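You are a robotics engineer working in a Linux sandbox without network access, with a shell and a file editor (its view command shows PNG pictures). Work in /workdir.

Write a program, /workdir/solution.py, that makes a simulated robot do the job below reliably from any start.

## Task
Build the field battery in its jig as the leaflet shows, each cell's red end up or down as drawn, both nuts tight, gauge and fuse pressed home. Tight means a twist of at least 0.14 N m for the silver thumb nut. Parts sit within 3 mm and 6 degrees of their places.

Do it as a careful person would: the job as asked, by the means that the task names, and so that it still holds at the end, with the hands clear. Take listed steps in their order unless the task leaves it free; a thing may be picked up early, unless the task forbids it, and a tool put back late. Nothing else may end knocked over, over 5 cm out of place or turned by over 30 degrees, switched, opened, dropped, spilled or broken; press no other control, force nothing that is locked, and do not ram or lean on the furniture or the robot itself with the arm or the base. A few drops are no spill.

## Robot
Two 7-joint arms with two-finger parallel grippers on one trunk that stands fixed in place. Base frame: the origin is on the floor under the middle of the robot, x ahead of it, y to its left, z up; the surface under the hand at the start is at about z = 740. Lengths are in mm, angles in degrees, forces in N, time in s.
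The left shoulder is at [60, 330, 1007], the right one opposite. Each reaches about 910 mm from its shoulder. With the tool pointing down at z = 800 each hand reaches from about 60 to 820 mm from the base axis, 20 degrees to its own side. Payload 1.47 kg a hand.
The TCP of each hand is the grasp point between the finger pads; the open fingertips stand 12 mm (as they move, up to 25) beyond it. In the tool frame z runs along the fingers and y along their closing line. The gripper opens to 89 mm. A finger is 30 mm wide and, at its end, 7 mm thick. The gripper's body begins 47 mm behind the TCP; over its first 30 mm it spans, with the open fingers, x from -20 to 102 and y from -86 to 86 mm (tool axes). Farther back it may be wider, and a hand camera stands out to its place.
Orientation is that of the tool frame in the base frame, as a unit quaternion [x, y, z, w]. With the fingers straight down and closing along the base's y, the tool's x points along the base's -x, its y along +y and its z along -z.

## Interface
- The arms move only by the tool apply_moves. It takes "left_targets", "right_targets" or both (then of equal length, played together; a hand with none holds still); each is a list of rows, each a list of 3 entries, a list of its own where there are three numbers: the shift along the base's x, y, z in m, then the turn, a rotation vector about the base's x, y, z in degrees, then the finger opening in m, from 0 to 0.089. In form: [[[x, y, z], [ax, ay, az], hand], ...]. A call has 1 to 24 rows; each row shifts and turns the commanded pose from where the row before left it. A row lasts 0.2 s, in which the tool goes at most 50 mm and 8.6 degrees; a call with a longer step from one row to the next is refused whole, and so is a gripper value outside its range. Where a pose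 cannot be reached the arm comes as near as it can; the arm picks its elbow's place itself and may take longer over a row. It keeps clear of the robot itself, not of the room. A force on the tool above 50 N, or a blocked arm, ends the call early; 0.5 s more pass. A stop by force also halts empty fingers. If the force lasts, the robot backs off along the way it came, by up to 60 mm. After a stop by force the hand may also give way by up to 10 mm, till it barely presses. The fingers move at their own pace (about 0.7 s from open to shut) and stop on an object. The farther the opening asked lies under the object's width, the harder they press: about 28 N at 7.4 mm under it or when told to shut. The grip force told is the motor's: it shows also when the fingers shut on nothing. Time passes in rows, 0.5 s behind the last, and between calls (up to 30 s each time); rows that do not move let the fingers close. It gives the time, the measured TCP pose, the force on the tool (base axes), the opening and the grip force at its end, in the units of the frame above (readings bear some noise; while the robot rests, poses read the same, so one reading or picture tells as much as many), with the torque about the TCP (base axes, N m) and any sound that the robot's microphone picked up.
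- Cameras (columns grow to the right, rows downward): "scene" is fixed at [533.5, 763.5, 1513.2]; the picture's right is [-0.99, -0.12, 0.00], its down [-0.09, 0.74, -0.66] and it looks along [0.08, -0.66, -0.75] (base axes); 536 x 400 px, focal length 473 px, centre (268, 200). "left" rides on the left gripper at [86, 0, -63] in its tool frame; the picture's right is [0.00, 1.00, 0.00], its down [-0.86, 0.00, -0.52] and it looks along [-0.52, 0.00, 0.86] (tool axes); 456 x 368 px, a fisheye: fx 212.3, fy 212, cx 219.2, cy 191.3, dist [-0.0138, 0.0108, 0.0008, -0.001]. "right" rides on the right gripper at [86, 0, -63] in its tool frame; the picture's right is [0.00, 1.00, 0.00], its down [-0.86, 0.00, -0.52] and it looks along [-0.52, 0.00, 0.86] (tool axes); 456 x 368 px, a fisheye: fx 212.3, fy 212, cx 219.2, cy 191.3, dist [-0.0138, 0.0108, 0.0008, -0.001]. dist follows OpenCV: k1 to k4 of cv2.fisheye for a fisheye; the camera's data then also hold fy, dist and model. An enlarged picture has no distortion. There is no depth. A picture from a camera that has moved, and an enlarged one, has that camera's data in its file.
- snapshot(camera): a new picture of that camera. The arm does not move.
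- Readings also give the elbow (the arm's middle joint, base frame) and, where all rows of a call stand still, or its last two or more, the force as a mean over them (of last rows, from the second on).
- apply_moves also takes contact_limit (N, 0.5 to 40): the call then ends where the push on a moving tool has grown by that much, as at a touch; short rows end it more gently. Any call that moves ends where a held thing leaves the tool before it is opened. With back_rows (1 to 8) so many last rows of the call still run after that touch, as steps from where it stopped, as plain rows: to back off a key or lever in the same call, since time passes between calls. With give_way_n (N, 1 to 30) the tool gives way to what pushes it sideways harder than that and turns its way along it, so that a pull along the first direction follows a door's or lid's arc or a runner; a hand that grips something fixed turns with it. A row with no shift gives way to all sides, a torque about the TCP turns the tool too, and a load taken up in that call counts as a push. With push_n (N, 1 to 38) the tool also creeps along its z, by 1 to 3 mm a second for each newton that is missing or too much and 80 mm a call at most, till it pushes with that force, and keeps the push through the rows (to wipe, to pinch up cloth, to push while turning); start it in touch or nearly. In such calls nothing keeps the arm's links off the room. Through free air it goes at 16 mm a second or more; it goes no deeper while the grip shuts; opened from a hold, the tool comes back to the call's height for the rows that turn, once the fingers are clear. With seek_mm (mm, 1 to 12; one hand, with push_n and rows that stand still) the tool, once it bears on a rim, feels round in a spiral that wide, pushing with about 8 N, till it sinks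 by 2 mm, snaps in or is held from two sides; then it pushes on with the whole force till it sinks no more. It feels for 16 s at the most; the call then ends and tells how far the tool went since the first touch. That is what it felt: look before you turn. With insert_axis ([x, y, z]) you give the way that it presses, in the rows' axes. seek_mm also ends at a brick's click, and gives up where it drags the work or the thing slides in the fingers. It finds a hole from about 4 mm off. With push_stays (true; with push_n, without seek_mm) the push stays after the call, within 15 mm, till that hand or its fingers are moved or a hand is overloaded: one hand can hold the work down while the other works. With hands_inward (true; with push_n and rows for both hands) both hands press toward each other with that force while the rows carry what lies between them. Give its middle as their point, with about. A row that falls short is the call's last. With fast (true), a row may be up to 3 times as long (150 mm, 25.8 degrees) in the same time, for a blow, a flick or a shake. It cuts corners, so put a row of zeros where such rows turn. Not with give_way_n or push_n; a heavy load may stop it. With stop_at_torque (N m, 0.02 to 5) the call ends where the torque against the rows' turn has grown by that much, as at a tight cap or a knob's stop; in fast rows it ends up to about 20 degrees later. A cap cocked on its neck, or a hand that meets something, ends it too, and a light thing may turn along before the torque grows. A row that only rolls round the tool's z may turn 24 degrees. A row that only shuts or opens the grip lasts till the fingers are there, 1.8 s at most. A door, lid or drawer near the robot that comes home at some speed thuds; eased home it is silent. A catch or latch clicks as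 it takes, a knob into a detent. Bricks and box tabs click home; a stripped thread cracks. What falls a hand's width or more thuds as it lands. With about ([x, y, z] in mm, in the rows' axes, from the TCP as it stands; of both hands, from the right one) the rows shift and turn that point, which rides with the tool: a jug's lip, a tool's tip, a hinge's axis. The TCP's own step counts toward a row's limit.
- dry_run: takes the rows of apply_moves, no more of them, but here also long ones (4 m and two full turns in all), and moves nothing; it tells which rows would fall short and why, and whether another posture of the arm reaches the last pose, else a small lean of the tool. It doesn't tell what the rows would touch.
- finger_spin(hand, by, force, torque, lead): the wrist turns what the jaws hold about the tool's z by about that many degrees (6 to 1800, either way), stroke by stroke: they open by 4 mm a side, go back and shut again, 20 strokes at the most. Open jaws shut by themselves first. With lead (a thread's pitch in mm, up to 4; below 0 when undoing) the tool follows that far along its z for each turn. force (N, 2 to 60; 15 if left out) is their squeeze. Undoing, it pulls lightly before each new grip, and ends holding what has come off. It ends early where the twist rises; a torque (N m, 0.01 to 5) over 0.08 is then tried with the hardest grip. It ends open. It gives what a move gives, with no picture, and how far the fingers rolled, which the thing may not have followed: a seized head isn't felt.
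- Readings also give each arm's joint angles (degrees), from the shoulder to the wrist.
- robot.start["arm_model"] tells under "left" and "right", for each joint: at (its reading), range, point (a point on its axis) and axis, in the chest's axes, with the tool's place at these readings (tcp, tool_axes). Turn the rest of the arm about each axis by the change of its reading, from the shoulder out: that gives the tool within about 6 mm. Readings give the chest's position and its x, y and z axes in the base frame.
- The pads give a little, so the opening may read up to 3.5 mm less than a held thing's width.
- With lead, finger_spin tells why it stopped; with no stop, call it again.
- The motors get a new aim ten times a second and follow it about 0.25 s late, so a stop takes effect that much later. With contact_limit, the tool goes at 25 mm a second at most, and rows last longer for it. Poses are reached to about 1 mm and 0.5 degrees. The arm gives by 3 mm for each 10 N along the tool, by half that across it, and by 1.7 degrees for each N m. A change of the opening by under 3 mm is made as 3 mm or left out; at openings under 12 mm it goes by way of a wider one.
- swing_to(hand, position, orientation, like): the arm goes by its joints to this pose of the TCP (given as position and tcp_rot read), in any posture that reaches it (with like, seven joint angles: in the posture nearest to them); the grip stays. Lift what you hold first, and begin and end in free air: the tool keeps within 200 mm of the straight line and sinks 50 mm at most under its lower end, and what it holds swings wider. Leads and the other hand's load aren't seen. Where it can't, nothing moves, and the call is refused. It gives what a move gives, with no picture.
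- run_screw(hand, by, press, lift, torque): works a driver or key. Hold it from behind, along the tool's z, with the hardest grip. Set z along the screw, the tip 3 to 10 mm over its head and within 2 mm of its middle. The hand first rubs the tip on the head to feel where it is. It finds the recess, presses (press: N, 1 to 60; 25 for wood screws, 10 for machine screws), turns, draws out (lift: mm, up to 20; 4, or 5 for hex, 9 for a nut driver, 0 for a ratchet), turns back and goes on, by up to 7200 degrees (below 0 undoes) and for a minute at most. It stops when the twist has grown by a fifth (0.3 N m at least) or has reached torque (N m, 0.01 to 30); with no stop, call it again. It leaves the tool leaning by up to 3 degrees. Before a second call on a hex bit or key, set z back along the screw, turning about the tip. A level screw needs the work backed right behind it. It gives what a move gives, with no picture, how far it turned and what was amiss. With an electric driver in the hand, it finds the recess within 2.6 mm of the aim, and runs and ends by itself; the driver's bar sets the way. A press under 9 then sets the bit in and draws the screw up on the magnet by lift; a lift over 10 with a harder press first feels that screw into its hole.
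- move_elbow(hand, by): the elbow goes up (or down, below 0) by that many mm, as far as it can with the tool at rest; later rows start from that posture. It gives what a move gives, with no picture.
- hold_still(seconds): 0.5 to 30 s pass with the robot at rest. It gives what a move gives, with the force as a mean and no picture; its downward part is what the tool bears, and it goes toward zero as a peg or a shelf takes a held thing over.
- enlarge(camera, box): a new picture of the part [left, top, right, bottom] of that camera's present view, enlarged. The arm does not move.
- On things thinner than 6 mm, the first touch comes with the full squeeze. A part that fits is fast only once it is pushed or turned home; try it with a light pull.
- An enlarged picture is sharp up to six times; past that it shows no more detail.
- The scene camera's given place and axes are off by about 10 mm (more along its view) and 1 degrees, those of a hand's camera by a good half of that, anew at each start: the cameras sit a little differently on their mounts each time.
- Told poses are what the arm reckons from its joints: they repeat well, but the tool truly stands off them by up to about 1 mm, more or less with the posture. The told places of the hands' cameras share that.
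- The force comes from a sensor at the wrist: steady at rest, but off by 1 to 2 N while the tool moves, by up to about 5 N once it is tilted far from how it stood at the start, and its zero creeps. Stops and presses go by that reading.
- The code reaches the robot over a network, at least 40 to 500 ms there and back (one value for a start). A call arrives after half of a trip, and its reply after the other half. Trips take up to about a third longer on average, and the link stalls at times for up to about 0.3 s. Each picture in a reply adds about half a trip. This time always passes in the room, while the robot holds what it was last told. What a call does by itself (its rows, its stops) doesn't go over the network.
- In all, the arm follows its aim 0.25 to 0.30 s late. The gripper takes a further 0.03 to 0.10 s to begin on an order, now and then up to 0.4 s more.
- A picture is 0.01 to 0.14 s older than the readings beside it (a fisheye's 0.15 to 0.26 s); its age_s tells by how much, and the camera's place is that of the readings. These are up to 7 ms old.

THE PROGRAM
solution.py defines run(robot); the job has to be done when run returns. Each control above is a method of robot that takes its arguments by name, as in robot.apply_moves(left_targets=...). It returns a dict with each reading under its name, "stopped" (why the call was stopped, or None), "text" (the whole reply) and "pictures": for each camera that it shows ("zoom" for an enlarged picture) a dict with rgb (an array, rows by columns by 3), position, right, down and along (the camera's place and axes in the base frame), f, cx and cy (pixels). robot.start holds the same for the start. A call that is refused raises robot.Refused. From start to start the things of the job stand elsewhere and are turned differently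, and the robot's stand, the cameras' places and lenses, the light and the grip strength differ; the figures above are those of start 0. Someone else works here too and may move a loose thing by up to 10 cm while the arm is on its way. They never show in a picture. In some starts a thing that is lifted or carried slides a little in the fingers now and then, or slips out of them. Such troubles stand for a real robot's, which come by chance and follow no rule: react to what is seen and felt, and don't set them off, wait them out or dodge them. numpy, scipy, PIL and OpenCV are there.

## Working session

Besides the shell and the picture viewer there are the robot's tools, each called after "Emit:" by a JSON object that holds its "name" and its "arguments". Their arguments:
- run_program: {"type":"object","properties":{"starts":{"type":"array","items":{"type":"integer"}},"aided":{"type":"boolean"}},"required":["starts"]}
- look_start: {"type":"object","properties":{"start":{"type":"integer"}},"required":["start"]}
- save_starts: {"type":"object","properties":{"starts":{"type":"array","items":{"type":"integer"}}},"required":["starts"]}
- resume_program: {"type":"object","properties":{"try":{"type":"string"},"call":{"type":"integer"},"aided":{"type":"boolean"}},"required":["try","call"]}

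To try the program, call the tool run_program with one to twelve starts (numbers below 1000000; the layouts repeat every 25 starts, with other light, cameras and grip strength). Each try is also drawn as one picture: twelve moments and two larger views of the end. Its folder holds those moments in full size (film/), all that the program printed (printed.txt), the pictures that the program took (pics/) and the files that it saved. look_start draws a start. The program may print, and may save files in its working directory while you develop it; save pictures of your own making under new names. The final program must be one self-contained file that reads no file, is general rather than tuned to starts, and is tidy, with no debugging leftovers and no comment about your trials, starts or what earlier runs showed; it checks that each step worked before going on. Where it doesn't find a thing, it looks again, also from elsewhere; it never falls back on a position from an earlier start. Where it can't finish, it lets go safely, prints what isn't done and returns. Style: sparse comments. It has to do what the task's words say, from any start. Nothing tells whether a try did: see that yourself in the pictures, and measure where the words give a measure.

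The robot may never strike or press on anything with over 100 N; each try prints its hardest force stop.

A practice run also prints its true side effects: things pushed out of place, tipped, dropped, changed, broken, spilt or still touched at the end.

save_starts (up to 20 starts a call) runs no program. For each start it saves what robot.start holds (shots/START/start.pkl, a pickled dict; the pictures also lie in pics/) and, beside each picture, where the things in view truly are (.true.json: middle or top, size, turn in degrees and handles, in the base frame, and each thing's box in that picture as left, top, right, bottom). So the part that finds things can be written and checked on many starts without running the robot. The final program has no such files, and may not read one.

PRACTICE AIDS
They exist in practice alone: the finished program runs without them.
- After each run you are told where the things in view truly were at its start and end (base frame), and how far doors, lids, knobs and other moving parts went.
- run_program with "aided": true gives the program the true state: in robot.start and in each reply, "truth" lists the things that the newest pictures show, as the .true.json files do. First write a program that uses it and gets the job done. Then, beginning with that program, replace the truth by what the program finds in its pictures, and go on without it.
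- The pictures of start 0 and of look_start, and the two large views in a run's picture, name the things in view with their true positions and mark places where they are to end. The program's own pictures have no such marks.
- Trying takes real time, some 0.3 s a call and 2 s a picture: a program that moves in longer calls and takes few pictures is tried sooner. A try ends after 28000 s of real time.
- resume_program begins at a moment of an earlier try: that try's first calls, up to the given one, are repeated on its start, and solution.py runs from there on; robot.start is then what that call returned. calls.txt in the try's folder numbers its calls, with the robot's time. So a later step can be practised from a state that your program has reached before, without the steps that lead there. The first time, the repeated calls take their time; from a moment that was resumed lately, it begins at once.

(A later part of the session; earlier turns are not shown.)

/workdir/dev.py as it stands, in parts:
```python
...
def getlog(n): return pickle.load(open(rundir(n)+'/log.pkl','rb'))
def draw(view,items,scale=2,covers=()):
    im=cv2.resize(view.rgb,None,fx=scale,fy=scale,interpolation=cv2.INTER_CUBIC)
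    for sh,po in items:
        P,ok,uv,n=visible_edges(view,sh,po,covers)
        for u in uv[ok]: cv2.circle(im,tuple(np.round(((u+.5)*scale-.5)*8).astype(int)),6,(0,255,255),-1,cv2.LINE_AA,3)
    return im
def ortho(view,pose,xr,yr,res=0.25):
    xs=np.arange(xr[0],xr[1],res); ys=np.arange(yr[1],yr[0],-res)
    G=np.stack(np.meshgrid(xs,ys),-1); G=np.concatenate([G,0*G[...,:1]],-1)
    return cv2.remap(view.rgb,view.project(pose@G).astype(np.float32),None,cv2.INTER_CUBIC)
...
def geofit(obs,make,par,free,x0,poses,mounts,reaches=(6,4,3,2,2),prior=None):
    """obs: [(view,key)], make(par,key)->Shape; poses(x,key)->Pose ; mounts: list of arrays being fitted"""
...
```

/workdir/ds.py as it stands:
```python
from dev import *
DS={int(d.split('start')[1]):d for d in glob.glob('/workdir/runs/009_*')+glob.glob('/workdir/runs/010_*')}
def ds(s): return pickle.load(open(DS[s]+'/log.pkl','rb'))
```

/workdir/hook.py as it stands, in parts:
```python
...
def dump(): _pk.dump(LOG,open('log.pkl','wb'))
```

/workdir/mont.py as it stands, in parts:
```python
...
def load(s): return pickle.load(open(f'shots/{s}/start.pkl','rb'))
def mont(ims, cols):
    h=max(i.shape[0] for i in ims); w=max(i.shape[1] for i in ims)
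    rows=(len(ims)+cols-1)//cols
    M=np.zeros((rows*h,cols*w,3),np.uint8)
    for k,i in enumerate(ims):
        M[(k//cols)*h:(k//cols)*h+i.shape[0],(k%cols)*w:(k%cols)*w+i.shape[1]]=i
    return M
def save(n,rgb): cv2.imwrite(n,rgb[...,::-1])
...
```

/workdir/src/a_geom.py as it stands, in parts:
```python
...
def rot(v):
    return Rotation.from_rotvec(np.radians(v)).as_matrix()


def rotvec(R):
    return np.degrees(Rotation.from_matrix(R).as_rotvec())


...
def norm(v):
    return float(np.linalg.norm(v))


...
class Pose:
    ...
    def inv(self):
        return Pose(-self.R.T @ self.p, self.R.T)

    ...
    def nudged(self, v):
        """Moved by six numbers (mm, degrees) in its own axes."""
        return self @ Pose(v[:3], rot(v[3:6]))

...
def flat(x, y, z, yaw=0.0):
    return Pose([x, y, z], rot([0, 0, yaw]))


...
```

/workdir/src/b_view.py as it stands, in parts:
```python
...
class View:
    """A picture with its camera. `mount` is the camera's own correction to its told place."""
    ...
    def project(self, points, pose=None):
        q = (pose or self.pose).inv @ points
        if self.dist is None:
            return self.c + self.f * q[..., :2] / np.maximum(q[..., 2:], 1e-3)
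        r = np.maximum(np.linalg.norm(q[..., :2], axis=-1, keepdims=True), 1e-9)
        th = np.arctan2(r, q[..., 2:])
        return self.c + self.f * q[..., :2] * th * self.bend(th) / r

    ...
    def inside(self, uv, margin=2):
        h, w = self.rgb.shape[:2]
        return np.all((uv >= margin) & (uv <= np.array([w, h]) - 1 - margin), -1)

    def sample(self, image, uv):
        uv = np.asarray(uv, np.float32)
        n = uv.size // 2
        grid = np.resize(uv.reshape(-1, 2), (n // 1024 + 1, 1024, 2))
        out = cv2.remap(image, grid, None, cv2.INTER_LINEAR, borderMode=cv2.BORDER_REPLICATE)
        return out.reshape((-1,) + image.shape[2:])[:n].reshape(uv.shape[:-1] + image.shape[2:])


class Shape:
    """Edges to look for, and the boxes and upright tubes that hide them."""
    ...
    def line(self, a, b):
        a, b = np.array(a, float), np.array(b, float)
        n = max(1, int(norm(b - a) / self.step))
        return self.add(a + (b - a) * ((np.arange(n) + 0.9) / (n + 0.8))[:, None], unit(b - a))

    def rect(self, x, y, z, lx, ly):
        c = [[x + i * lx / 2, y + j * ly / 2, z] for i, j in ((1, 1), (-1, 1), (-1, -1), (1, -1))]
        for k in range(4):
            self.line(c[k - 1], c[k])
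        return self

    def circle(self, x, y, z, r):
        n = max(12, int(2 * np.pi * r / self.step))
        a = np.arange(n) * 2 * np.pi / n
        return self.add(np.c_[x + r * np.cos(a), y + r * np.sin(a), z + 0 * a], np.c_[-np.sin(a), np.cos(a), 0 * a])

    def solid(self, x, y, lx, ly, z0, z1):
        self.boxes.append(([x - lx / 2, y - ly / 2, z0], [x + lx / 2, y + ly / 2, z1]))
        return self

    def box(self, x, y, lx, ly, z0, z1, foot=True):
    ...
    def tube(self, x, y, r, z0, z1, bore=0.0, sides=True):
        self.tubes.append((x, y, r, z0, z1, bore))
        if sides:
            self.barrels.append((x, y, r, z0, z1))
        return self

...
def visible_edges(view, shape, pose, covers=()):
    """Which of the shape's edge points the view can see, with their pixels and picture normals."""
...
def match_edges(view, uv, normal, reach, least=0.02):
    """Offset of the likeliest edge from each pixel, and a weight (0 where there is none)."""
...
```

View /workdir/v/z.png

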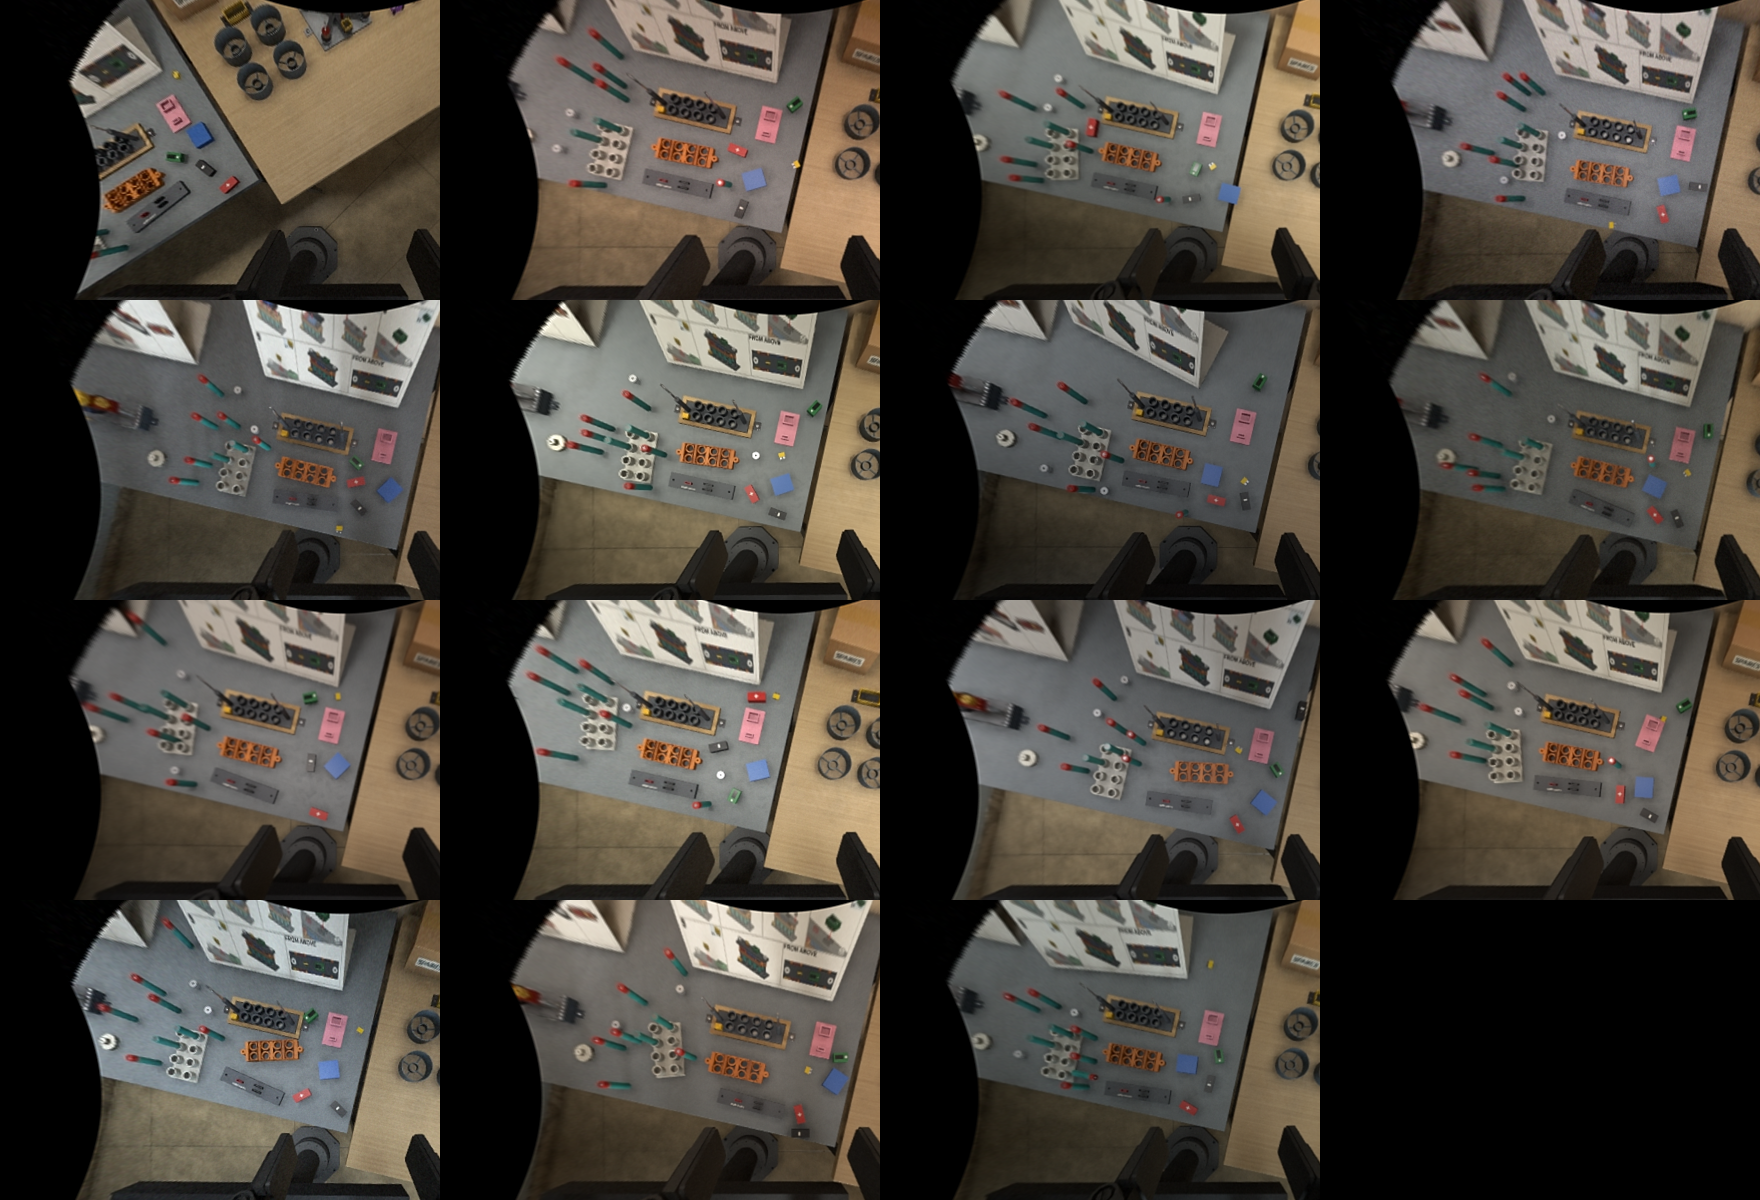

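```bash
cd /workdir && cat > src/c_parts.py <<'EOF'

# ---------------------------------------------------------------- the parts

TABLE = 740.0
CUPS = [(36.0 * i, 31.0 * j) for i in (-1.5, -0.5, 0.5, 1.5) for j in (-0.5, 0.5)]
STUD = 86.0


def jig_shape():
    s = Shape().rect(0, 0, 7.1, 199.0, 61.0).rect(0, 0, 7.1, 226.0, 84.0)
    for x, y in CUPS:
        s.circle(x, y, 21.0, 13.1).circle(x, y, 21.0, 9.35).circle(x, y, 8.3, 6.25).tube(x, y, 13.1, 8, 21, 9.35, False)
    for x in (-STUD, STUD):
        s.tube(x, 0, 6.85, 8, 59).circle(x, 0, 59, 6.85).tube(x, 0, 2.45, 59, 108).circle(x, 0, 108, 2.0)
    return s


def frame_shape():
    s = Shape()
    for x, y in CUPS:
        s.circle(x, y, 13.2, 13.3).circle(x, y, 13.2, 9.45)
    for x in (-STUD, STUD):
        s.circle(x, 0, 13.2, 2.55).circle(x, 0, 13.2, 8.4)
    for x, size in ((-54, 28), (54, 28), (0, 64)):
        s.rect(x, 0, 18, size, 58).rect(x, 0, 18, size - 4, 54)
        for j in (-1, 1):
            s.solid(x, j * 28, size, 2, 0, 18).solid(x + j * (size / 2 - 1), 0, 2, 58, 0, 18)
    return s
EOF
cat > src/e_find.py <<'EOF'

# ---------------------------------------------------------------- finding things

class Thing:
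    def __init__(self, shape, pose, free=(0, 1, 5)):
        self.shape, self.pose, self.free = shape, pose, list(free)


def settle(views, things, mounts=(), reaches=(6, 4, 3, 2, 2), covers=()):
    """Fit the things' poses, and these camera mounts, to the edges in the views."""
    for reach in reaches:
        matches = []
        for view in views:
            for thing in things:
                P, ok, uv, normal = visible_edges(view, thing.shape, thing.pose, covers)
                if ok.any():
                    offset, weight = match_edges(view, uv[ok], normal[ok], reach)
                    matches.append((view, thing, P[ok], uv[ok] + normal[ok] * offset[:, None], normal[ok], weight))
        if not matches:
            return
        poses, old = [t.pose for t in things], [m.copy() for m in mounts]

        def misfit(x):
            i = 0
            for thing, pose in zip(things, poses):
                v = np.zeros(6)
                v[thing.free] = x[i:i + len(thing.free)]
                thing.pose, i = pose.nudged(v), i + len(thing.free)
            for k, mount in enumerate(mounts):
                mount[:] = old[k] + x[i + 6 * k:i + 6 * k + 6]
            return np.concatenate([((v.project(t.pose @ P) - uv) * n).sum(1) for v, t, P, uv, n, _ in matches])

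        weight = np.concatenate([m[-1] for m in matches])
        x = np.zeros(sum(len(t.free) for t in things) + 6 * len(mounts))
        e = misfit(x)
        J = np.array([(misfit(0.01 * d) - e) / 0.01 for d in np.eye(len(x))]).T
        for _ in range(6):
            w = weight / (1 + ((e + J @ x) / (0.3 * reach)) ** 2)
            x = -np.linalg.solve(J.T @ (J * w[:, None]) + 0.2 * np.eye(len(x)), J.T @ (w * e))
        misfit(x)


def agreement(view, shape, pose, covers=(), within=1.0):
    """The share of the shape's visible edges that the picture shows, and how many there are."""
    _, ok, uv, normal = visible_edges(view, shape, pose, covers)
    if not ok.any():
        return 0.0, 0
    offset, weight = match_edges(view, uv[ok], normal[ok], 3)
    return float(np.mean((abs(offset) < within) & (weight > 0.35))), int(ok.sum())


def plan_view(view, centre, half, cell):
    """The picture laid onto the level through `centre`, with each pixel's place."""
    s = np.arange(-half, half + cell / 2, cell)
    places = np.stack(np.meshgrid(s, s, [0.0], indexing="ij"), -1)[:, :, 0] + centre
    uv = view.project(places)
    return view.sample(view.rgb, uv).astype(np.float32) * view.inside(uv)[..., None], places


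def band(lx, ly, yaw, cell, half):
    s = np.arange(-half, half + cell / 2, cell)
    p = np.stack(np.meshgrid(s, s, indexing="ij"), -1) @ rot([0, 0, yaw])[:2, :2]
    return np.maximum(abs(p[..., 0]) - lx / 2, abs(p[..., 1]) - ly / 2), p


def spot_jig(view, centre=(600, 0), half=650, cell=3.0):
    """The wooden ring round a dark middle; its x runs away from the yellow connector."""
    rgb, places = plan_view(view, [*centre[:2], TABLE + 7], half, cell)
    warm = np.log((rgb[..., 0] + 15) / (rgb[..., 2] + 15)).clip(-0.3, 0.8)
    best = (0.0, None)
    for yaw in range(0, 180, 3):
        d, p = band(212, 72, yaw, cell, 132)

        def mean(mask):
            return cv2.filter2D(warm, -1, mask.astype(np.float32) / mask.sum())

        ring = np.minimum(mean((abs(d) < 4) & (p[..., 1] > 0)), mean((abs(d) < 4) & (p[..., 1] < 0)))
        score = ring - np.maximum(mean(d < -9), mean((d > 10) & (d < 18)))
        k = np.unravel_index(score.argmax(), score.shape)
        if score[k] > best[0]:
            best = (float(score[k]), flat(*places[k][:2], TABLE, yaw))
    if best[1] is None:
        return best

    def yellow(pose):
        c = view.sample(view.rgb, view.project(pose @ [[x, y, 15] for x in (-90, -86, -82) for y in (-23, -20, -17)]))
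        return np.mean(c[:, 0].astype(float) + c[:, 1] - 2.0 * c[:, 2])

    return best[0], max((best[1], best[1].nudged([0, 0, 0, 0, 0, 180])), key=yellow)
EOF
cat > t6.py <<'EOF'
from ds import *
import time
JS=jig_shape(); FS=frame_shape()
def tcp(l):
    st=l['state']; h=l['side']; return Pose(st[h+'_position'],Rotation.from_quat(st[h+'_tcp_rot']).as_matrix())
NOM=Pose([86.2,0,-63.2],rot([-24.39,-24.39,87.6]))
for s in sorted(DS):
    L=ds(s); t0=time.time()
    r=[spot_jig(View(l['pic'],np.zeros(6))) for l in L[:2]]
    print(s,[(round(a,2),b.p[:2].round(),round(b.yaw)) for a,b in r],round(time.time()-t0,1))
    J0=max(r,key=lambda x:x[0])[1]
    for side,ix in(('left',(2,3,4)),('right',(8,9,10))):
      for mode in(0,1):
        m=np.zeros(6); V=[View(L[i]['pic'],m) for i in ix]
        if mode: 
            for v,i in zip(V,ix): v.told=tcp(L[i])@NOM
        own=[]
        for v in V:
            t=Thing(JS,spot_jig(v,J0.p,170,1.5)[1]); t.free=range(6); t.free=list(t.free); settle([v],[t],reaches=(8,6,4,3,2,2)); own.append(t.pose)
        def res(x):
            J=flat(*x[6:10]); return np.concatenate([((v.told.nudged(x[:6])@v.told.inv@o)@PT-J@PT).ravel() for v,o in zip(V,own)]+[0.02*x[:3],.3*x[3:6],[x[8]-740]])
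        PT=np.array([[x,y,z] for x in(-80,80) for y in(-30,30) for z in(10,40)])
        x=least_squares(res,np.r_[np.zeros(6),own[0].p,own[0].yaw]).x; m[:]=x[:6]
        t=Thing(JS,flat(x[6],x[7],740,x[9])); settle(V,[t],[m],(4,3,2,2))
        dev=[]
        for v in V:
            u=Thing(JS,t.pose,(0,1,2,5)); settle([v],[u],reaches=(3,2,2)); dev.append(u.pose.p-t.pose.p)
        print('   ',side,mode,m,t.pose.p[:2],round(t.pose.yaw,2),[round(agreement(v,JS,t.pose)[0],2) for v in V],np.linalg.norm(dev,axis=1))
EOF
python t6.py
```

```text
1 [(0.38, array([583., 418.]), -57), (0.12, array([589., 412.]), -60)] 5.1
    left 0 [ 6.92 -4.21  7.25  0.49 -0.31  0.2 ] [586.78 413.59] -57.92 [0.96, 0.94, 0.95] [0.03 0.09 0.07]
    left 1 [ 6.25 -4.61  7.27  0.42 -0.09 -0.27] [585.52 414.95] -57.37 [0.96, 0.91, 0.94] [0.36 0.48 0.33]
    right 0 [-4.47  2.23  1.87  0.38  0.43  0.12] [585.   414.11] -57.75 [0.96, 0.96, 0.95] [0.05 0.04 0.03]
    right 1 [-5.02  2.23  1.93  0.35  0.56 -0.08] [584.03 414.65] -57.43 [0.95, 0.94, 0.94] [0.4  0.42 0.14]
2 [(0.23, array([703., -20.]), -105), (0.3, array([718.,  -8.]), -102)] 5.5
    left 0 [-0.11  3.16  0.16 -0.04  0.5  -1.59] [706.08 -19.5 ] -101.97 [0.95, 0.91, 0.95] [0.17 0.18 0.17]
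    left 1 [ 0.68  3.07  0.15 -0.06  0.14 -0.82] [706.8  -21.71] -102.8 [0.95, 0.92, 0.95] [0.2  0.23 0.23]
    right 0 [88.39 40.08 23.8   4.3  -3.87  9.75] [649.57 -94.25] -108.72 [0.12, 0.16, 0.13] [2.52 0.85 2.3 ]
    right 1 [78.29 28.97 21.28  6.55  2.47 -2.97] [670.8 -87.6] -94.19 [0.13, 0.14, 0.13] [0.21 0.63 2.58]
4 [(0.21, array([649.,  31.]), 78), (0.34, array([697., -20.]), -102)] 5.3
    left 0 [-1.33  3.27 11.47  0.34  0.96  0.21] [707.43 -20.52] -103.01 [0.96, 0.92, 0.96] [0.06 0.11 0.12]
    left 1 [-2.71  3.24 11.32  0.33  1.48 -0.83] [707.16 -19.33] -101.84 [0.95, 0.94, 0.96] [0.1  0.14 0.17]
    right 0 [ 4.16  0.13 -9.88  0.4   0.17  0.43] [707.94 -20.83] -102.77 [0.95, 0.88, 0.92] [0.26 0.1  0.12]
    right 1 [ 4.37 -0.82 -9.88  0.19 -0.02  0.82] [708.08 -21.43] -103.25 [0.95, 0.88, 0.9] [0.35 0.36 0.28]
6 [(0.23, array([ 658., -131.]), -102), (0.36, array([ 655., -116.]), -102)] 5.3
    left 0 [-1.85  5.77 -2.33  0.45 -0.82  0.06] [ 657.1  -120.41] -103.04 [0.93, 0.9, 0.95] [0.14 0.06 0.2 ]
    left 1 [-2.42  5.8  -2.6   0.41 -0.57 -0.47] [ 657.01 -120.64] -102.45 [0.93, 0.9, 0.95] [0.16 0.23 0.3 ]
    right 0 [ 3.09  1.21 -1.52 -0.03 -0.23  0.7 ] [ 655.55 -119.81] -102.74 [0.92, 0.91, 0.94] [0.17 0.21 0.3 ]
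    right 1 [ 2.43  1.01 -1.44 -0.06 -0.05  0.45] [ 656.1  -119.57] -102.42 [0.92, 0.91, 0.94] [0.12 0.11 0.15]
7 [(0.16, array([ 661., -176.]), -102), (0.36, array([ 649., -185.]), -102)] 5.3
    left 0 [ 43.83 -16.71   5.03 -29.72 -40.58 102.68] [ 550.34 -110.04] 139.58 [0.13, 0.13, 0.15] [2.11 0.61 2.  ]
    left 1 [ 38.09  16.74  16.91  -6.33  20.3  -54.26] [ 638.15 -197.14] -57.88 [0.13, 0.13, 0.11] [0.55 0.51 0.32]
    right 0 [-6.67  0.11 -6.1   0.49 -0.5  -0.41] [ 656.31 -170.52] -102.44 [0.94, 0.9, 0.9] [0.04 0.08 0.05]
    right 1 [-6.54  0.1  -6.04  0.5  -0.54 -0.5 ] [ 657.11 -170.64] -102.37 [0.94, 0.9, 0.9] [0.14 0.19 0.09]
8 [(0.21, array([697., -59.]), -102), (0.35, array([700., -71.]), -102)] 5.3
    left 0 [ 0.67  1.84 -8.11  0.5  -0.23  0.23] [707.09 -70.53] -103.22 [0.95, 0.92, 0.96] [0.15 0.18 0.11]
    left 1 [ 0.44  1.83 -8.42  0.42 -0.09 -0.17] [707.01 -71.49] -102.74 [0.95, 0.92, 0.96] [0.12 0.16 0.54]
    right 0 [ 1.41 -0.06 -5.32  0.22 -0.01  0.14] [706.8  -69.89] -102.37 [0.95, 0.92, 0.94] [0.35 0.22 0.22]
    right 1 [ 1.82 -0.09 -5.45  0.22 -0.15  0.49] [707.75 -70.72] -102.7 [0.96, 0.92, 0.94] [0.25 0.13 0.12]
11 [(0.15, array([ 718., -137.]), -102), (0.35, array([ 709., -116.]), -102)] 5.2
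    left 0 [-2.57  2.46  0.75  0.16 -1.17  0.15] [ 707.03 -122.37] -102.47 [0.95, 0.93, 0.96] [0.12 0.09 0.32]
    left 1 [-1.46  2.52  0.76  0.14 -1.55  0.72] [ 706.32 -122.24] -103.22 [0.95, 0.93, 0.96] [0.11 0.36 0.21]
    right 0 [ 5.77  0.03  5.85  0.39  0.23 -0.64] [ 708.4  -120.79] -102.18 [0.96, 0.92, 0.94] [0.18 0.26 0.17]
    right 1 [ 6.15 -0.07  5.87  0.32  0.07 -0.18] [ 707.32 -121.3 ] -102.68 [0.96, 0.92, 0.95] [0.09 0.13 0.19]
12 [(0.23, array([ 658., -113.]), -102), (0.37, array([ 655., -113.]), -102)] 5.2
    left 0 [5.43 4.76 2.42 0.4  0.25 0.13] [ 657.81 -121.74] -102.83 [0.89, 0.91, 0.94] [0.05 0.14 0.22]
    left 1 [ 5.69  3.66  2.5   0.21  0.23 -0.16] [ 657.22 -120.64] -102.56 [0.85, 0.9, 0.95] [0.19 0.36 0.22]
    right 0 [ 4.3  -2.    0.57  0.34  0.27  0.17] [ 657.95 -120.8 ] -102.81 [0.95, 0.89, 0.89] [0.31 0.08 0.13]
    right 1 [ 3.94 -1.97  0.69  0.37  0.36 -0.11] [ 656.91 -120.51] -102.47 [0.95, 0.88, 0.9] [0.06 0.1  0.08]
15 [(0.22, array([703., -11.]), -102), (0.35, array([715., -20.]), -105)] 5.5
    left 0 [ 0.62  0.02 -8.74 -0.1   0.29  0.12] [707.49 -21.47] -102.71 [0.94, 0.92, 0.95] [0.32 0.11 0.42]
    left 1 [ 1.1  -0.05 -8.71 -0.14  0.19  0.32] [707.01 -21.26] -102.98 [0.94, 0.9, 0.94] [0.28 0.35 0.33]
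    right 0 [-0.57  5.98  3.82  0.18  0.49 -1.18] [706.13 -21.17] -102.23 [0.92, 0.88, 0.92] [0.32 0.26 0.23]
    right 1 [ 0.23  5.65  3.87  0.14  0.12 -0.57] [706.16 -22.12] -102.96 [0.92, 0.88, 0.91] [0.36 0.18 0.18]
17 [(0.23, array([694.,  40.]), -102), (0.34, array([712.,  40.]), -102)] 5.3
    left 0 [-3.57 -7.14 -1.84  0.61  0.51  0.62] [706.21  30.97] -102.71 [0.93, 0.89, 0.94] [0.07 0.28 0.15]
    left 1 [-3.47 -7.07 -1.74  0.57  0.47  0.8 ] [706.22  29.13] -102.91 [0.94, 0.88, 0.93] [0.09 0.15 0.28]
    right 0 [ 5.56  0.84  7.33 -0.06  0.17 -0.23] [706.29  29.42] -102.41 [0.96, 0.92, 0.93] [0.14 0.14 0.08]
    right 1 [ 6.18  1.31  7.43  0.06 -0.07  0.05] [707.07  28.47] -102.71 [0.96, 0.92, 0.93] [0.13 0.21 0.14]
19 [(0.21, array([ 652., -155.]), -102), (0.36, array([ 652., -173.]), -102)] 5.3
    left 0 [-0.19 -3.3  -7.15  0.35  0.28  0.73] [ 657.27 -172.14] -102.68 [0.95, 0.92, 0.94] [0.11 0.08 0.15]
    left 1 [ 0.26 -3.27 -6.89  0.33  0.23  0.79] [ 657.49 -171.43] -102.87 [0.95, 0.92, 0.94] [0.05 0.23 0.11]
    right 0 [-3.09 -2.47 -2.65  0.31  0.57 -0.62] [ 657.   -169.84] -101.89 [0.97, 0.9, 0.92] [0.15 0.1  0.16]
    right 1 [-1.85 -2.28 -2.55  0.35  0.29 -0.36] [ 657.21 -170.27] -102.32 [0.96, 0.89, 0.92] [0.33 0.09 0.15]
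20 [(0.22, array([712., -20.]), -102), (0.36, array([703., -20.]), -102)] 5.3
    left 0 [-0.22  3.24  2.91 -0.23  0.2  -0.54] [707.36 -19.09] -102.47 [0.95, 0.91, 0.95] [0.16 0.09 0.09]
    left 1 [ 0.66  3.3   2.92 -0.26 -0.17  0.19] [706.59 -21.11] -103.32 [0.94, 0.92, 0.94] [0.3  0.32 0.27]
    right 0 [ 0.25 -2.17  3.45  0.47  0.06 -0.26] [706.89 -20.72] -102.56 [0.95, 0.91, 0.93] [0.16 0.11 0.12]
    right 1 [ 1.42 -2.29  3.35  0.46 -0.27  0.26] [707.14 -22.26] -103.25 [0.95, 0.91, 0.93] [0.18 0.2  0.08]
21 [(0.18, array([709., -23.]), -102), (0.34, array([697., -35.]), -102)] 5.3
    left 0 [ -8.88  81.53  41.26  16.39 -38.17  97.16] [ 685.26 -123.02] 151.64 [0.3, 0.29, 0.33] [0.99 1.25 0.57]
    left 1 [-90.36   4.77   4.23  -7.32  27.13 -38.89] [657.87   1.06] -54.83 [0.28, 0.3, 0.45] [0.88 3.14 1.56]
    right 0 [-5.92 -3.42 -7.02  0.11 -0.16 -1.13] [705.56 -19.56] -101.7 [0.95, 0.91, 0.93] [0.09 0.1  0.11]
    right 1 [-5.32 -2.9  -6.82  0.14 -0.35 -0.75] [706.14 -19.95] -102.2 [0.95, 0.9, 0.92] [0.16 0.07 0.17]
22 [(0.18, array([ 667., -176.]), -102), (0.32, array([ 670., -170.]), -102)] 5.1
    left 0 [-2.02  2.75  8.49  0.1   0.05  0.17] [ 658.09 -169.67] -102.47 [0.92, 0.9, 0.97] [0.17 0.17 0.17]
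    left 1 [-2.52  3.02  8.42  0.16  0.17  0.11] [ 657.35 -170.31] -102.39 [0.91, 0.9, 0.96] [0.16 0.1  0.12]
    right 0 [-1.9   2.48  8.09 -0.61  0.03 -0.09] [ 656.94 -170.7 ] -102.61 [0.94, 0.9, 0.93] [0.16 0.14 0.11]
    right 1 [-1.79  2.82  8.14 -0.57  0.   -0.09] [ 657.09 -171.27] -102.66 [0.95, 0.9, 0.93] [0.16 0.11 0.07]
23 [(0.22, array([709., -26.]), -102), (0.36, array([703., -23.]), -102)] 5.2
    left 0 [-4.78  0.88 -3.74 -0.27 -0.31  0.38] [704.75 -20.76] -102.64 [0.95, 0.9, 0.96] [0.23 0.13 0.23]
    left 1 [-5.04  0.62 -3.73 -0.33 -0.1  -0.25] [706.81 -20.17] -101.98 [0.94, 0.9, 0.96] [0.21 0.22 0.19]
    right 0 [ 0.81  2.17 -5.22  0.02 -0.19  0.25] [706.16 -20.86] -102.63 [0.94, 0.9, 0.92] [0.36 0.24 0.2 ]
    right 1 [ 0.9   1.92 -4.92 -0.06 -0.3   0.5 ] [706.65 -20.82] -102.98 [0.94, 0.9, 0.92] [0.31 0.35 0.21]
```

```bash
cd /workdir && cat >> ds.py <<'EOF'
JS=jig_shape(); FS=frame_shape()
def tcp(l):
    st=l['state']; h=l['side']; return Pose(st[h+'_position'],Rotation.from_quat(st[h+'_tcp_rot']).as_matrix())
def truth(s):
    T={}
    for c in ['scene','left','right']:
        for t in json.load(open(f'/workdir/shots/{s%25}/pics/000_{c}.true.json'))['things']: T[(t['name'],tuple(t['centre']))]=t
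    return list(T.values())
JT={1:(585.5,414.3,-57.7),2:(707,-21),4:(707,-21),6:(657,-121),7:(657,-171),8:(707,-71),11:(707,-121),12:(657,-121),15:(707,-21),17:(707,29),19:(657,-171),20:(707,-21),21:(707,-21),22:(657,-171),23:(707,-21)}
def cal(s):
    f=f'/workdir/v/cal{s}.pk'; L=ds(s); J=flat(*JT[s][:2],740,(JT[s]+(-102.7,))[2])
    M=pickle.load(open(f,'rb')) if os.path.exists(f) else None
    if M is None:
        M={}
        for side,ix in(('left',(2,3,4)),('right',(8,9,10))):
            m=np.zeros(6); V=[View(L[i]['pic'],m) for i in ix]; v=V[1]
            t=Thing(JS,spot_jig(v,J.p,170,1.5)[1],range(6)); settle([v],[t],reaches=(8,6,4,3,2,2))
            c=v.told.inv@J@t.pose.inv@v.told; m[:]=np.r_[c.p,rotvec(c.R)]
            settle(V,[Thing(JS,J,())],[m],(6,4,3,2,2)); M[side]=m
            print(s,side,m,[round(agreement(v,JS,J)[0],2) for v in V])
        pickle.dump(M,open(f,'wb'))
    return [View(l['pic'],M[l['side']]) for l in L],J
EOF
cat > t7.py <<'EOF'
from ds import *
for s in sorted(DS): cal(s)
print(truth(20)[:2]); print(load(0)['arm_model']['left']['range'])
ims=[]
for s in (20,11,8,19):
    V,J=cal(s)
    for i in (5,1):
        o=ortho(V[i],J,(-560,460),(-330,330),1.5)
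        for x in range(-500,460,100): cv2.line(o,(int((x+560)/1.5),0),(int((x+560)/1.5),440),(0,255,255) if x==0 else (90,140,200),1)
        for y in range(-300,330,100): cv2.line(o,(0,int((330-y)/1.5)),(700,int((330-y)/1.5)),(0,255,255) if y==0 else (90,140,200),1)
        ims.append(o)
save('v/z.png',mont(ims[:4],2))
EOF
python t7.py | cut -c1-600
```

```text
1 left [ 6.77 -4.26  9.1   0.53 -0.19 -0.19] [0.68, 0.73, 0.83]
1 right [-5.3   1.55  1.05  0.25  0.58  0.15] [0.92, 0.91, 0.9]
2 left [ 1.66  0.82 -3.58 -0.58  0.03 -1.04] [0.66, 0.79, 0.52]
2 right [ 5.56  1.09 12.96  0.02  0.2  -0.37] [0.94, 0.89, 0.73]
4 left [-2.37  3.7  12.54  0.45  1.18  0.28] [0.81, 0.78, 0.71]
4 right [ 3.53  0.58 -7.61  0.55  0.26  0.44] [0.86, 0.83, 0.7]
6 left [-2.73  6.55 -2.32  0.6  -0.66  0.17] [0.72, 0.78, 0.89]
6 right [ 5.69 -0.3  -6.6  -0.45 -0.65  0.68] [0.6, 0.76, 0.49]
7 left [ 2.46 -0.9   0.66 -0.56 -0.4   0.08] [0.66, 0.79, 0.72]
7 right [-6.03 -0.53 -8.17  0.33 -0.68 -0.23] [0.84, 0.82, 0.75]
8 left [-1.47  2.63 -8.24  0.64  0.19  0.22] [0.69, 0.78, 0.89]
8 right [ 1.74 -1.25 -6.78 -0.05 -0.16  0.6 ] [0.76, 0.86, 0.91]
11 left [-1.68  0.75  1.92 -0.17 -1.27 -0.09] [0.6, 0.64, 0.83]
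11 right [ 7.14  0.74  8.88  0.6  -0.16 -0.27] [0.54, 0.68, 0.7]
12 left [ 6.26  4.77  4.42  0.46  0.15 -0.18] [0.62, 0.78, 0.74]
12 right [ 3.37 -1.54  2.87  0.5   0.43  0.15] [0.87, 0.8, 0.73]
15 left [ 0.49  0.05 -7.67 -0.08  0.33  0.02] [0.66, 0.9, 0.82]
15 right [ 0.86  5.78  1.45  0.07  0.14 -0.93] [0.82, 0.78, 0.67]
17 left [-1.41 -8.73 -6.31  0.18  0.14  0.6 ] [0.58, 0.69, 0.51]
17 right [ 5.57  0.42  5.39 -0.2   0.1   0.05] [0.85, 0.82, 0.81]
19 left [-0.76 -3.47 -8.25  0.26  0.45  0.37] [0.77, 0.79, 0.84]
19 right [-2.88 -2.77 -1.33  0.32  0.35  0.06] [0.95, 0.82, 0.83]
20 left [-2.29  4.27  1.64 -0.08  0.4   0.3 ] [0.56, 0.61, 0.74]
20 right [ 0.39 -2.3   3.06  0.43 -0.   -0.11] [0.95, 0.91, 0.93]
21 left [-2.   -0.22 -1.87 -0.06 -0.05  0.03] [0.87, 0.9, 0.95]
21 right [-4.39 -4.71 -7.25 -0.11 -0.73  0.09] [0.9, 0.79, 0.86]
22 left [-2.38  3.39 10.82  0.31 -0.02  0.8 ] [0.71, 0.63, 0.71]
22 right [-1.86  2.35  7.71 -0.65 -0.02  0.04] [0.93, 0.9, 0.93]
23 left [-1.65 -4.46 -8.01 -1.21 -1.01  0.  ] [0.28, 0.77, 0.45]
23 right [ 0.61  0.86 -7.51 -0.28 -0.16  0.33] [0.81, 0.87, 0.8]
[{'name': 'lithium cell', 'centre': [574.0, 272.0, 772.0], 'size': [18.0, 18.0, 65.0], 'yaw': 5.0, 'tilt': 0, 'foot_top_z': [740.0, 805.0], 'box': [388, 195, 407, 215]}, {'name': 'lithium cell', 'centre': [697.0, 350.0, 772.0], 'size': [18.0, 18.0, 65.0], 'yaw': -24.0, 'tilt': 0, 'foot_top_z': [740.0, 805.0], 'box': [388, 225, 405, 246]}]
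[[-175.0, 175.0], [-116.0, 118.0], [-175.0, 175.0], [-3.0, 181.0], [-175.0, 175.0], [-95.0, 178.0], [-175.0, 175.0]]
```

View /workdir/v/z.png

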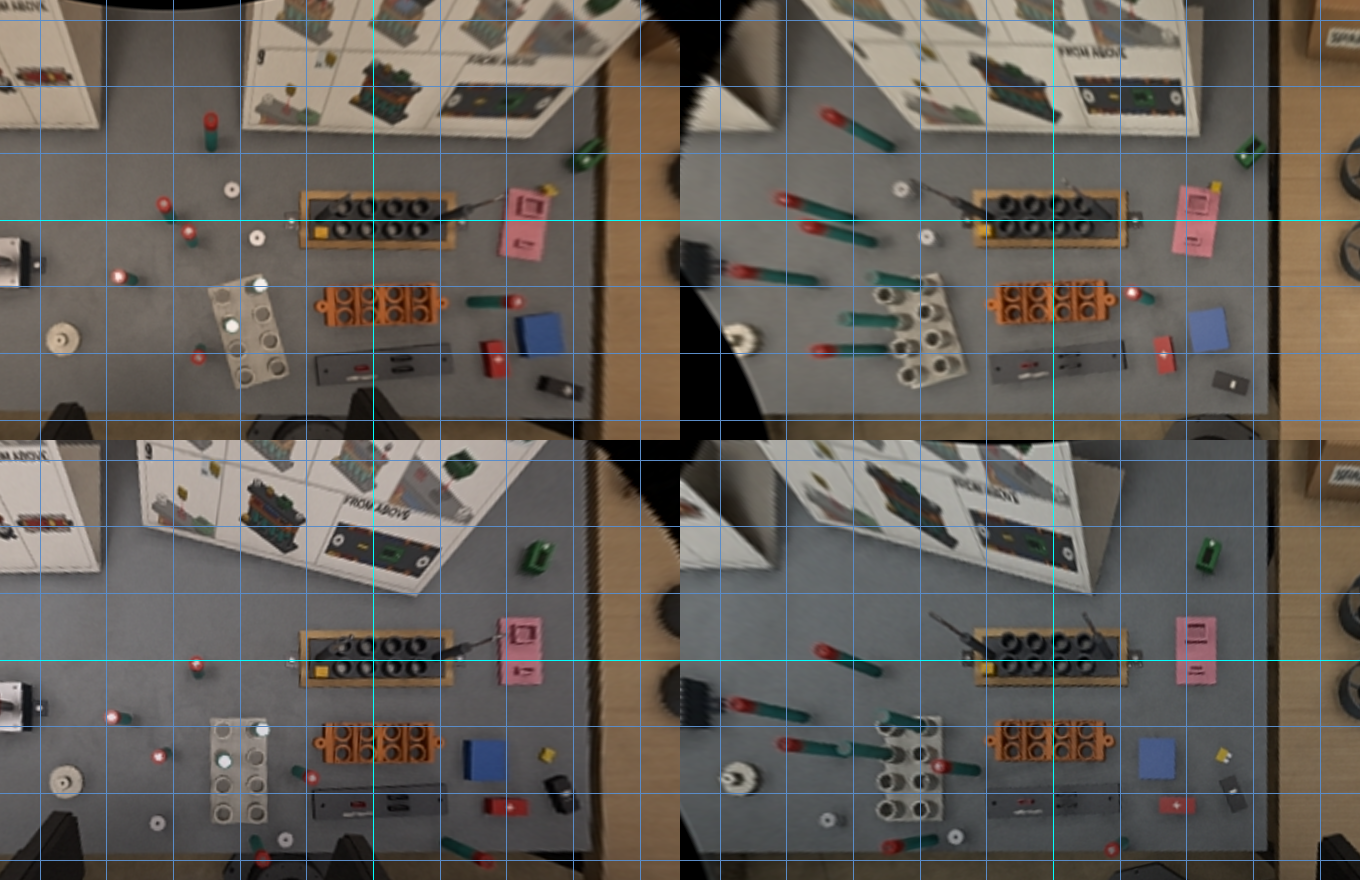

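```bash
cd /workdir && python - <<'EOF'
import re
s=open('ds.py').read()
s=s.replace("settle(V,[Thing(JS,J,())],[m],(6,4,3,2,2)); M[side]=m","t=Thing(JS,J); settle(V,[t],[m],(6,4,3,2,2,2)); M[side]=m; M[side+'J']=(t.pose.p,t.pose.yaw)").replace("print(s,side,m,[round(agreement(v,JS,J)[0],2) for v in V])","a=min(agreement(v,JS,t.pose)[0] for v in V); assert a>.8,(s,side,a)")
open('ds.py','w').write(s)
EOF
rm v/cal*.pk; python -c "
from ds import *
for s in sorted(DS): cal(s)
L=getlog(7)
save('v/z.png',mont([l[2]['rgb'] for l in L[16:22]+L[13:15]],4))
for l in L[16:22]: print(l[0],l[2]['position'],l[2]['along'],l[2]['f'])
"
```

```text
gauge [ 571.1 -168.2  893.2] [-0.52  0.   -0.86] 1033.5
fuse [ 571.1 -168.2  893.2] [-0.52  0.   -0.86] 980.1
gauge [465.7 -62.4 893.3] [-0.   -0.52 -0.86] 1033.5
fuse [465.7 -62.5 893.4] [-0.   -0.52 -0.86] 1131.5
gauge [ 465.5 -274.2  893.4] [ 0.    0.51 -0.86] 1033.5
fuse [ 465.5 -274.2  893.4] [ 0.    0.51 -0.86] 1217.0
```

View /workdir/v/z.png

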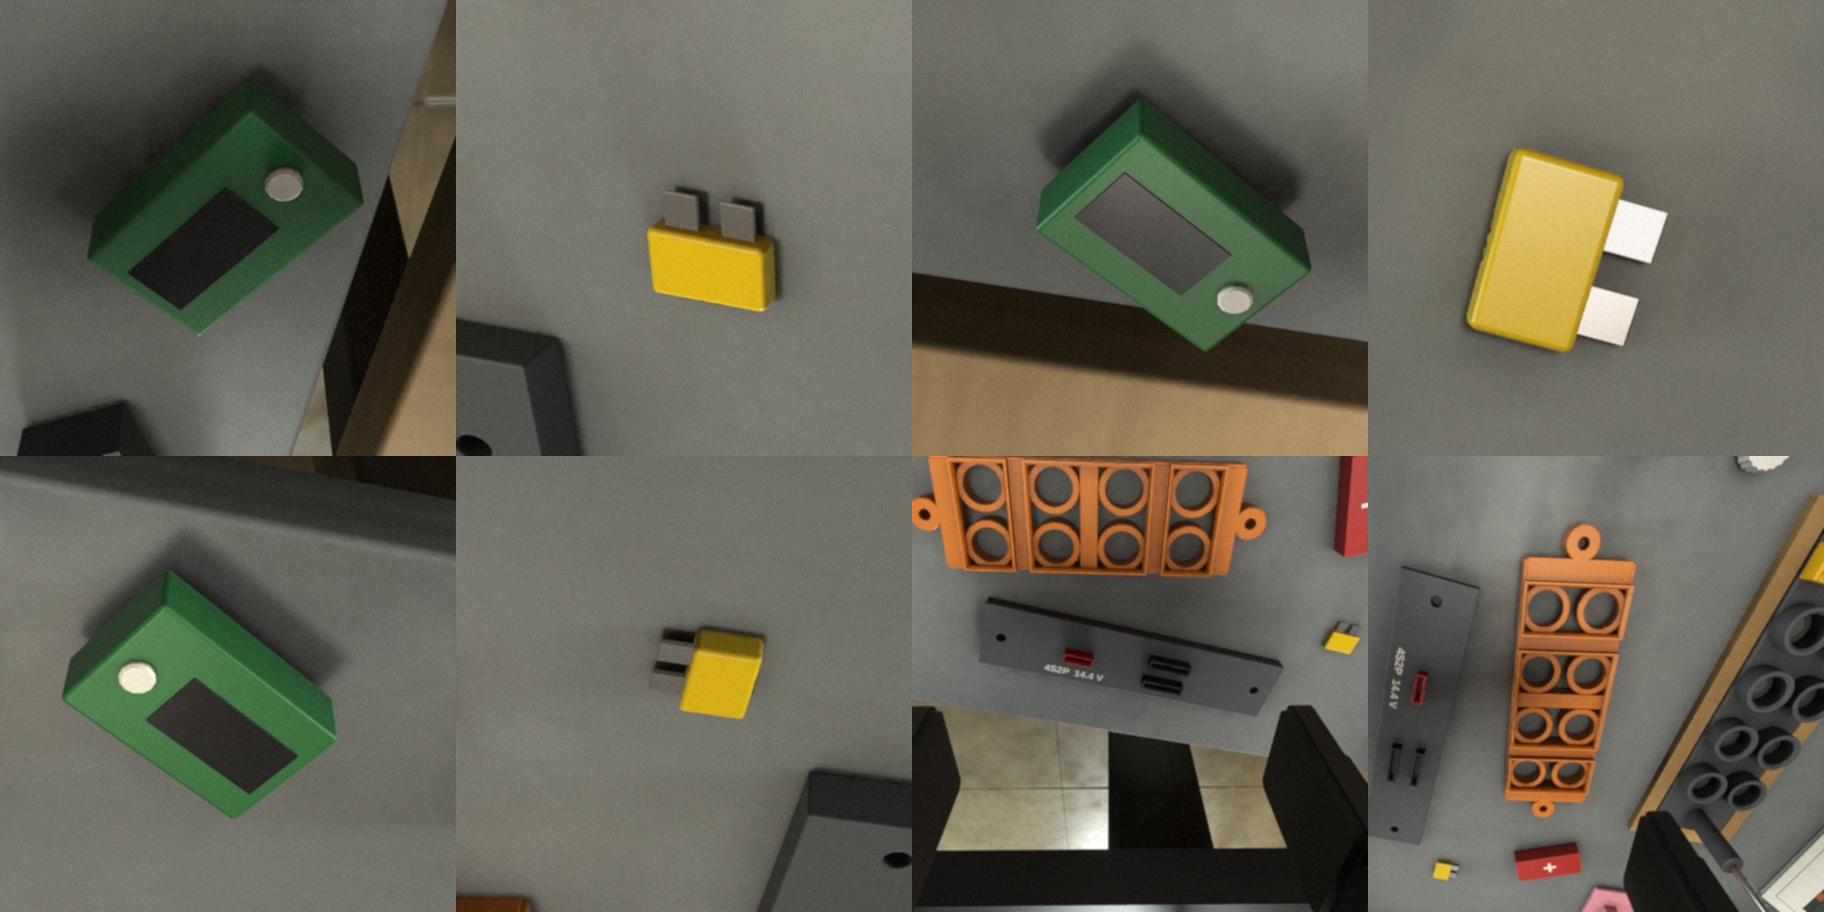

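```bash
cd /workdir && cat > t8.py <<'EOF'
from ds import *
L=getlog(7); m=np.zeros(6); V=[View(l[2],m) for l in L[16:22]]
# hand-picked points: view index, model point, pixel
G=[(0,'lamp',(284,184)),(2,'lamp',(1235-912,299)),(4,'lamp',(137,677-456))]
def res(x):
    m[:]=x[:6]; g=flat(x[6],x[7],740,x[8]); f=flat(x[9],x[10],740,x[11]); h=x[12]; lx,ly=x[13:15]
    c=lambda i,j:[i*lx/2,j*ly/2,h]
    O=[(0,g,c(1,1),(250,111)),(0,g,c(1,-1),(363,207)),(0,g,c(-1,-1),(199,334)),(0,g,c(-1,1),(89,259)),
       (2,g,c(1,1),(1310-912,269)),(2,g,c(1,-1),(1206-912,350)),(2,g,c(-1,-1),(1037-912,229)),(2,g,c(-1,1),(1140-912,136)),
       (4,g,c(1,1),(64,697-456)),(4,g,c(1,-1),(168,607-456)),(4,g,c(-1,-1),(336,740-456)),(4,g,c(-1,1),(234,818-456))]
    u=lambda i,j:[j*9.5,i*x[15],6]
    O+=[(1,f,u(0,1),(648-456,229)),(1,f,u(0,-1),(762-456,243)),(1,f,u(1,-1),(763-456,310)),(1,f,u(1,1),(653-456,291)),
        (3,f,u(0,1),(1620-1368,178)),(3,f,u(0,-1),(1572-1368,350)),(3,f,u(1,-1),(1468-1368,323)),(3,f,u(1,1),(1516-1368,150))]
    return np.r_[np.concatenate([V[i].project(p@q)-uv for i,p,q,uv in O]),x[:3]*.3,x[3:6]*5]
best=min((least_squares(res,[0,0,0,0,0,0,480,-170,a,494,-72,b,20,40,26,11]) for a in(0,90,180,270) for b in (-104,76)),key=lambda r:r.cost)
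print(best.x,best.cost); x=best.x; res(x)
def make(p,k):
    s=Shape(1.0)
    if k=='gauge': s.box(0,0,p['gx'],p['gy'],p['g0'],p['g1']).rect(p['dx'],0,p['dz'],p['dlx'],p['dly']).circle(p['ex'],0,p['ez'],p['er'])
    if k=='fuse':
        s.box(0,p['uly']/2,p['ulx'],p['uly'],0,6)
        for i in(-1,1): s.rect(i*p['bx'],-p['bly']/2,p['bz'],p['blx'],p['bly'])
    return s
par=dict(gx=x[13],gy=x[14],g0=x[12]-12,g1=x[12],dx=-4,dz=x[12],dlx=22,dly=12,ex=14,ez=x[12]+1,er=2.7,uly=x[15],ulx=19,bx=4.6,bly=6,bz=3.4,blx=5.2)
poses=lambda z,k: flat(z[0],z[1],740,z[2]) if k=='gauge' else flat(z[3],z[4],740,z[5])
obs=[(V[i],'gauge') for i in(0,2,4)]+[(V[i],'fuse') for i in(1,3,5)]
par,z=geofit(obs,make,par,list(par),x[6:12],poses,[m],(12,8,6,4,3,2))
save('v/z.png',mont([draw(v,[(make(par,k),poses(z,k))],1) for v,k in obs],3))
EOF
python t8.py
```

```text
[  -0.13   -0.53   -8.36    0.05    0.32    0.21  470.21 -167.17  -43.96  497.21  -68.06   77.11   19.39   40.     25.77   13.24] 50.3861145222558
med 0.26 n 1428 x [ 470.73 -167.76  -50.8   510.93  -68.33   69.27] mounts [array([ 15.3 ,  -3.11, -15.73,  -0.62,  -3.66,   6.06])] {'gx': 42.42, 'gy': 27.29, 'g0': 6.46, 'g1': 19.41, 'dx': -4.21, 'dz': 19.68, 'dlx': 23.84, 'dly': 13.15, 'ex': 15.14, 'ez': 20.52, 'er': 3.33, 'uly': 13.61, 'ulx': 20.3, 'bx': 4.98, 'bly': 7.23, 'bz': 2.97, 'blx': 5.87}
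```

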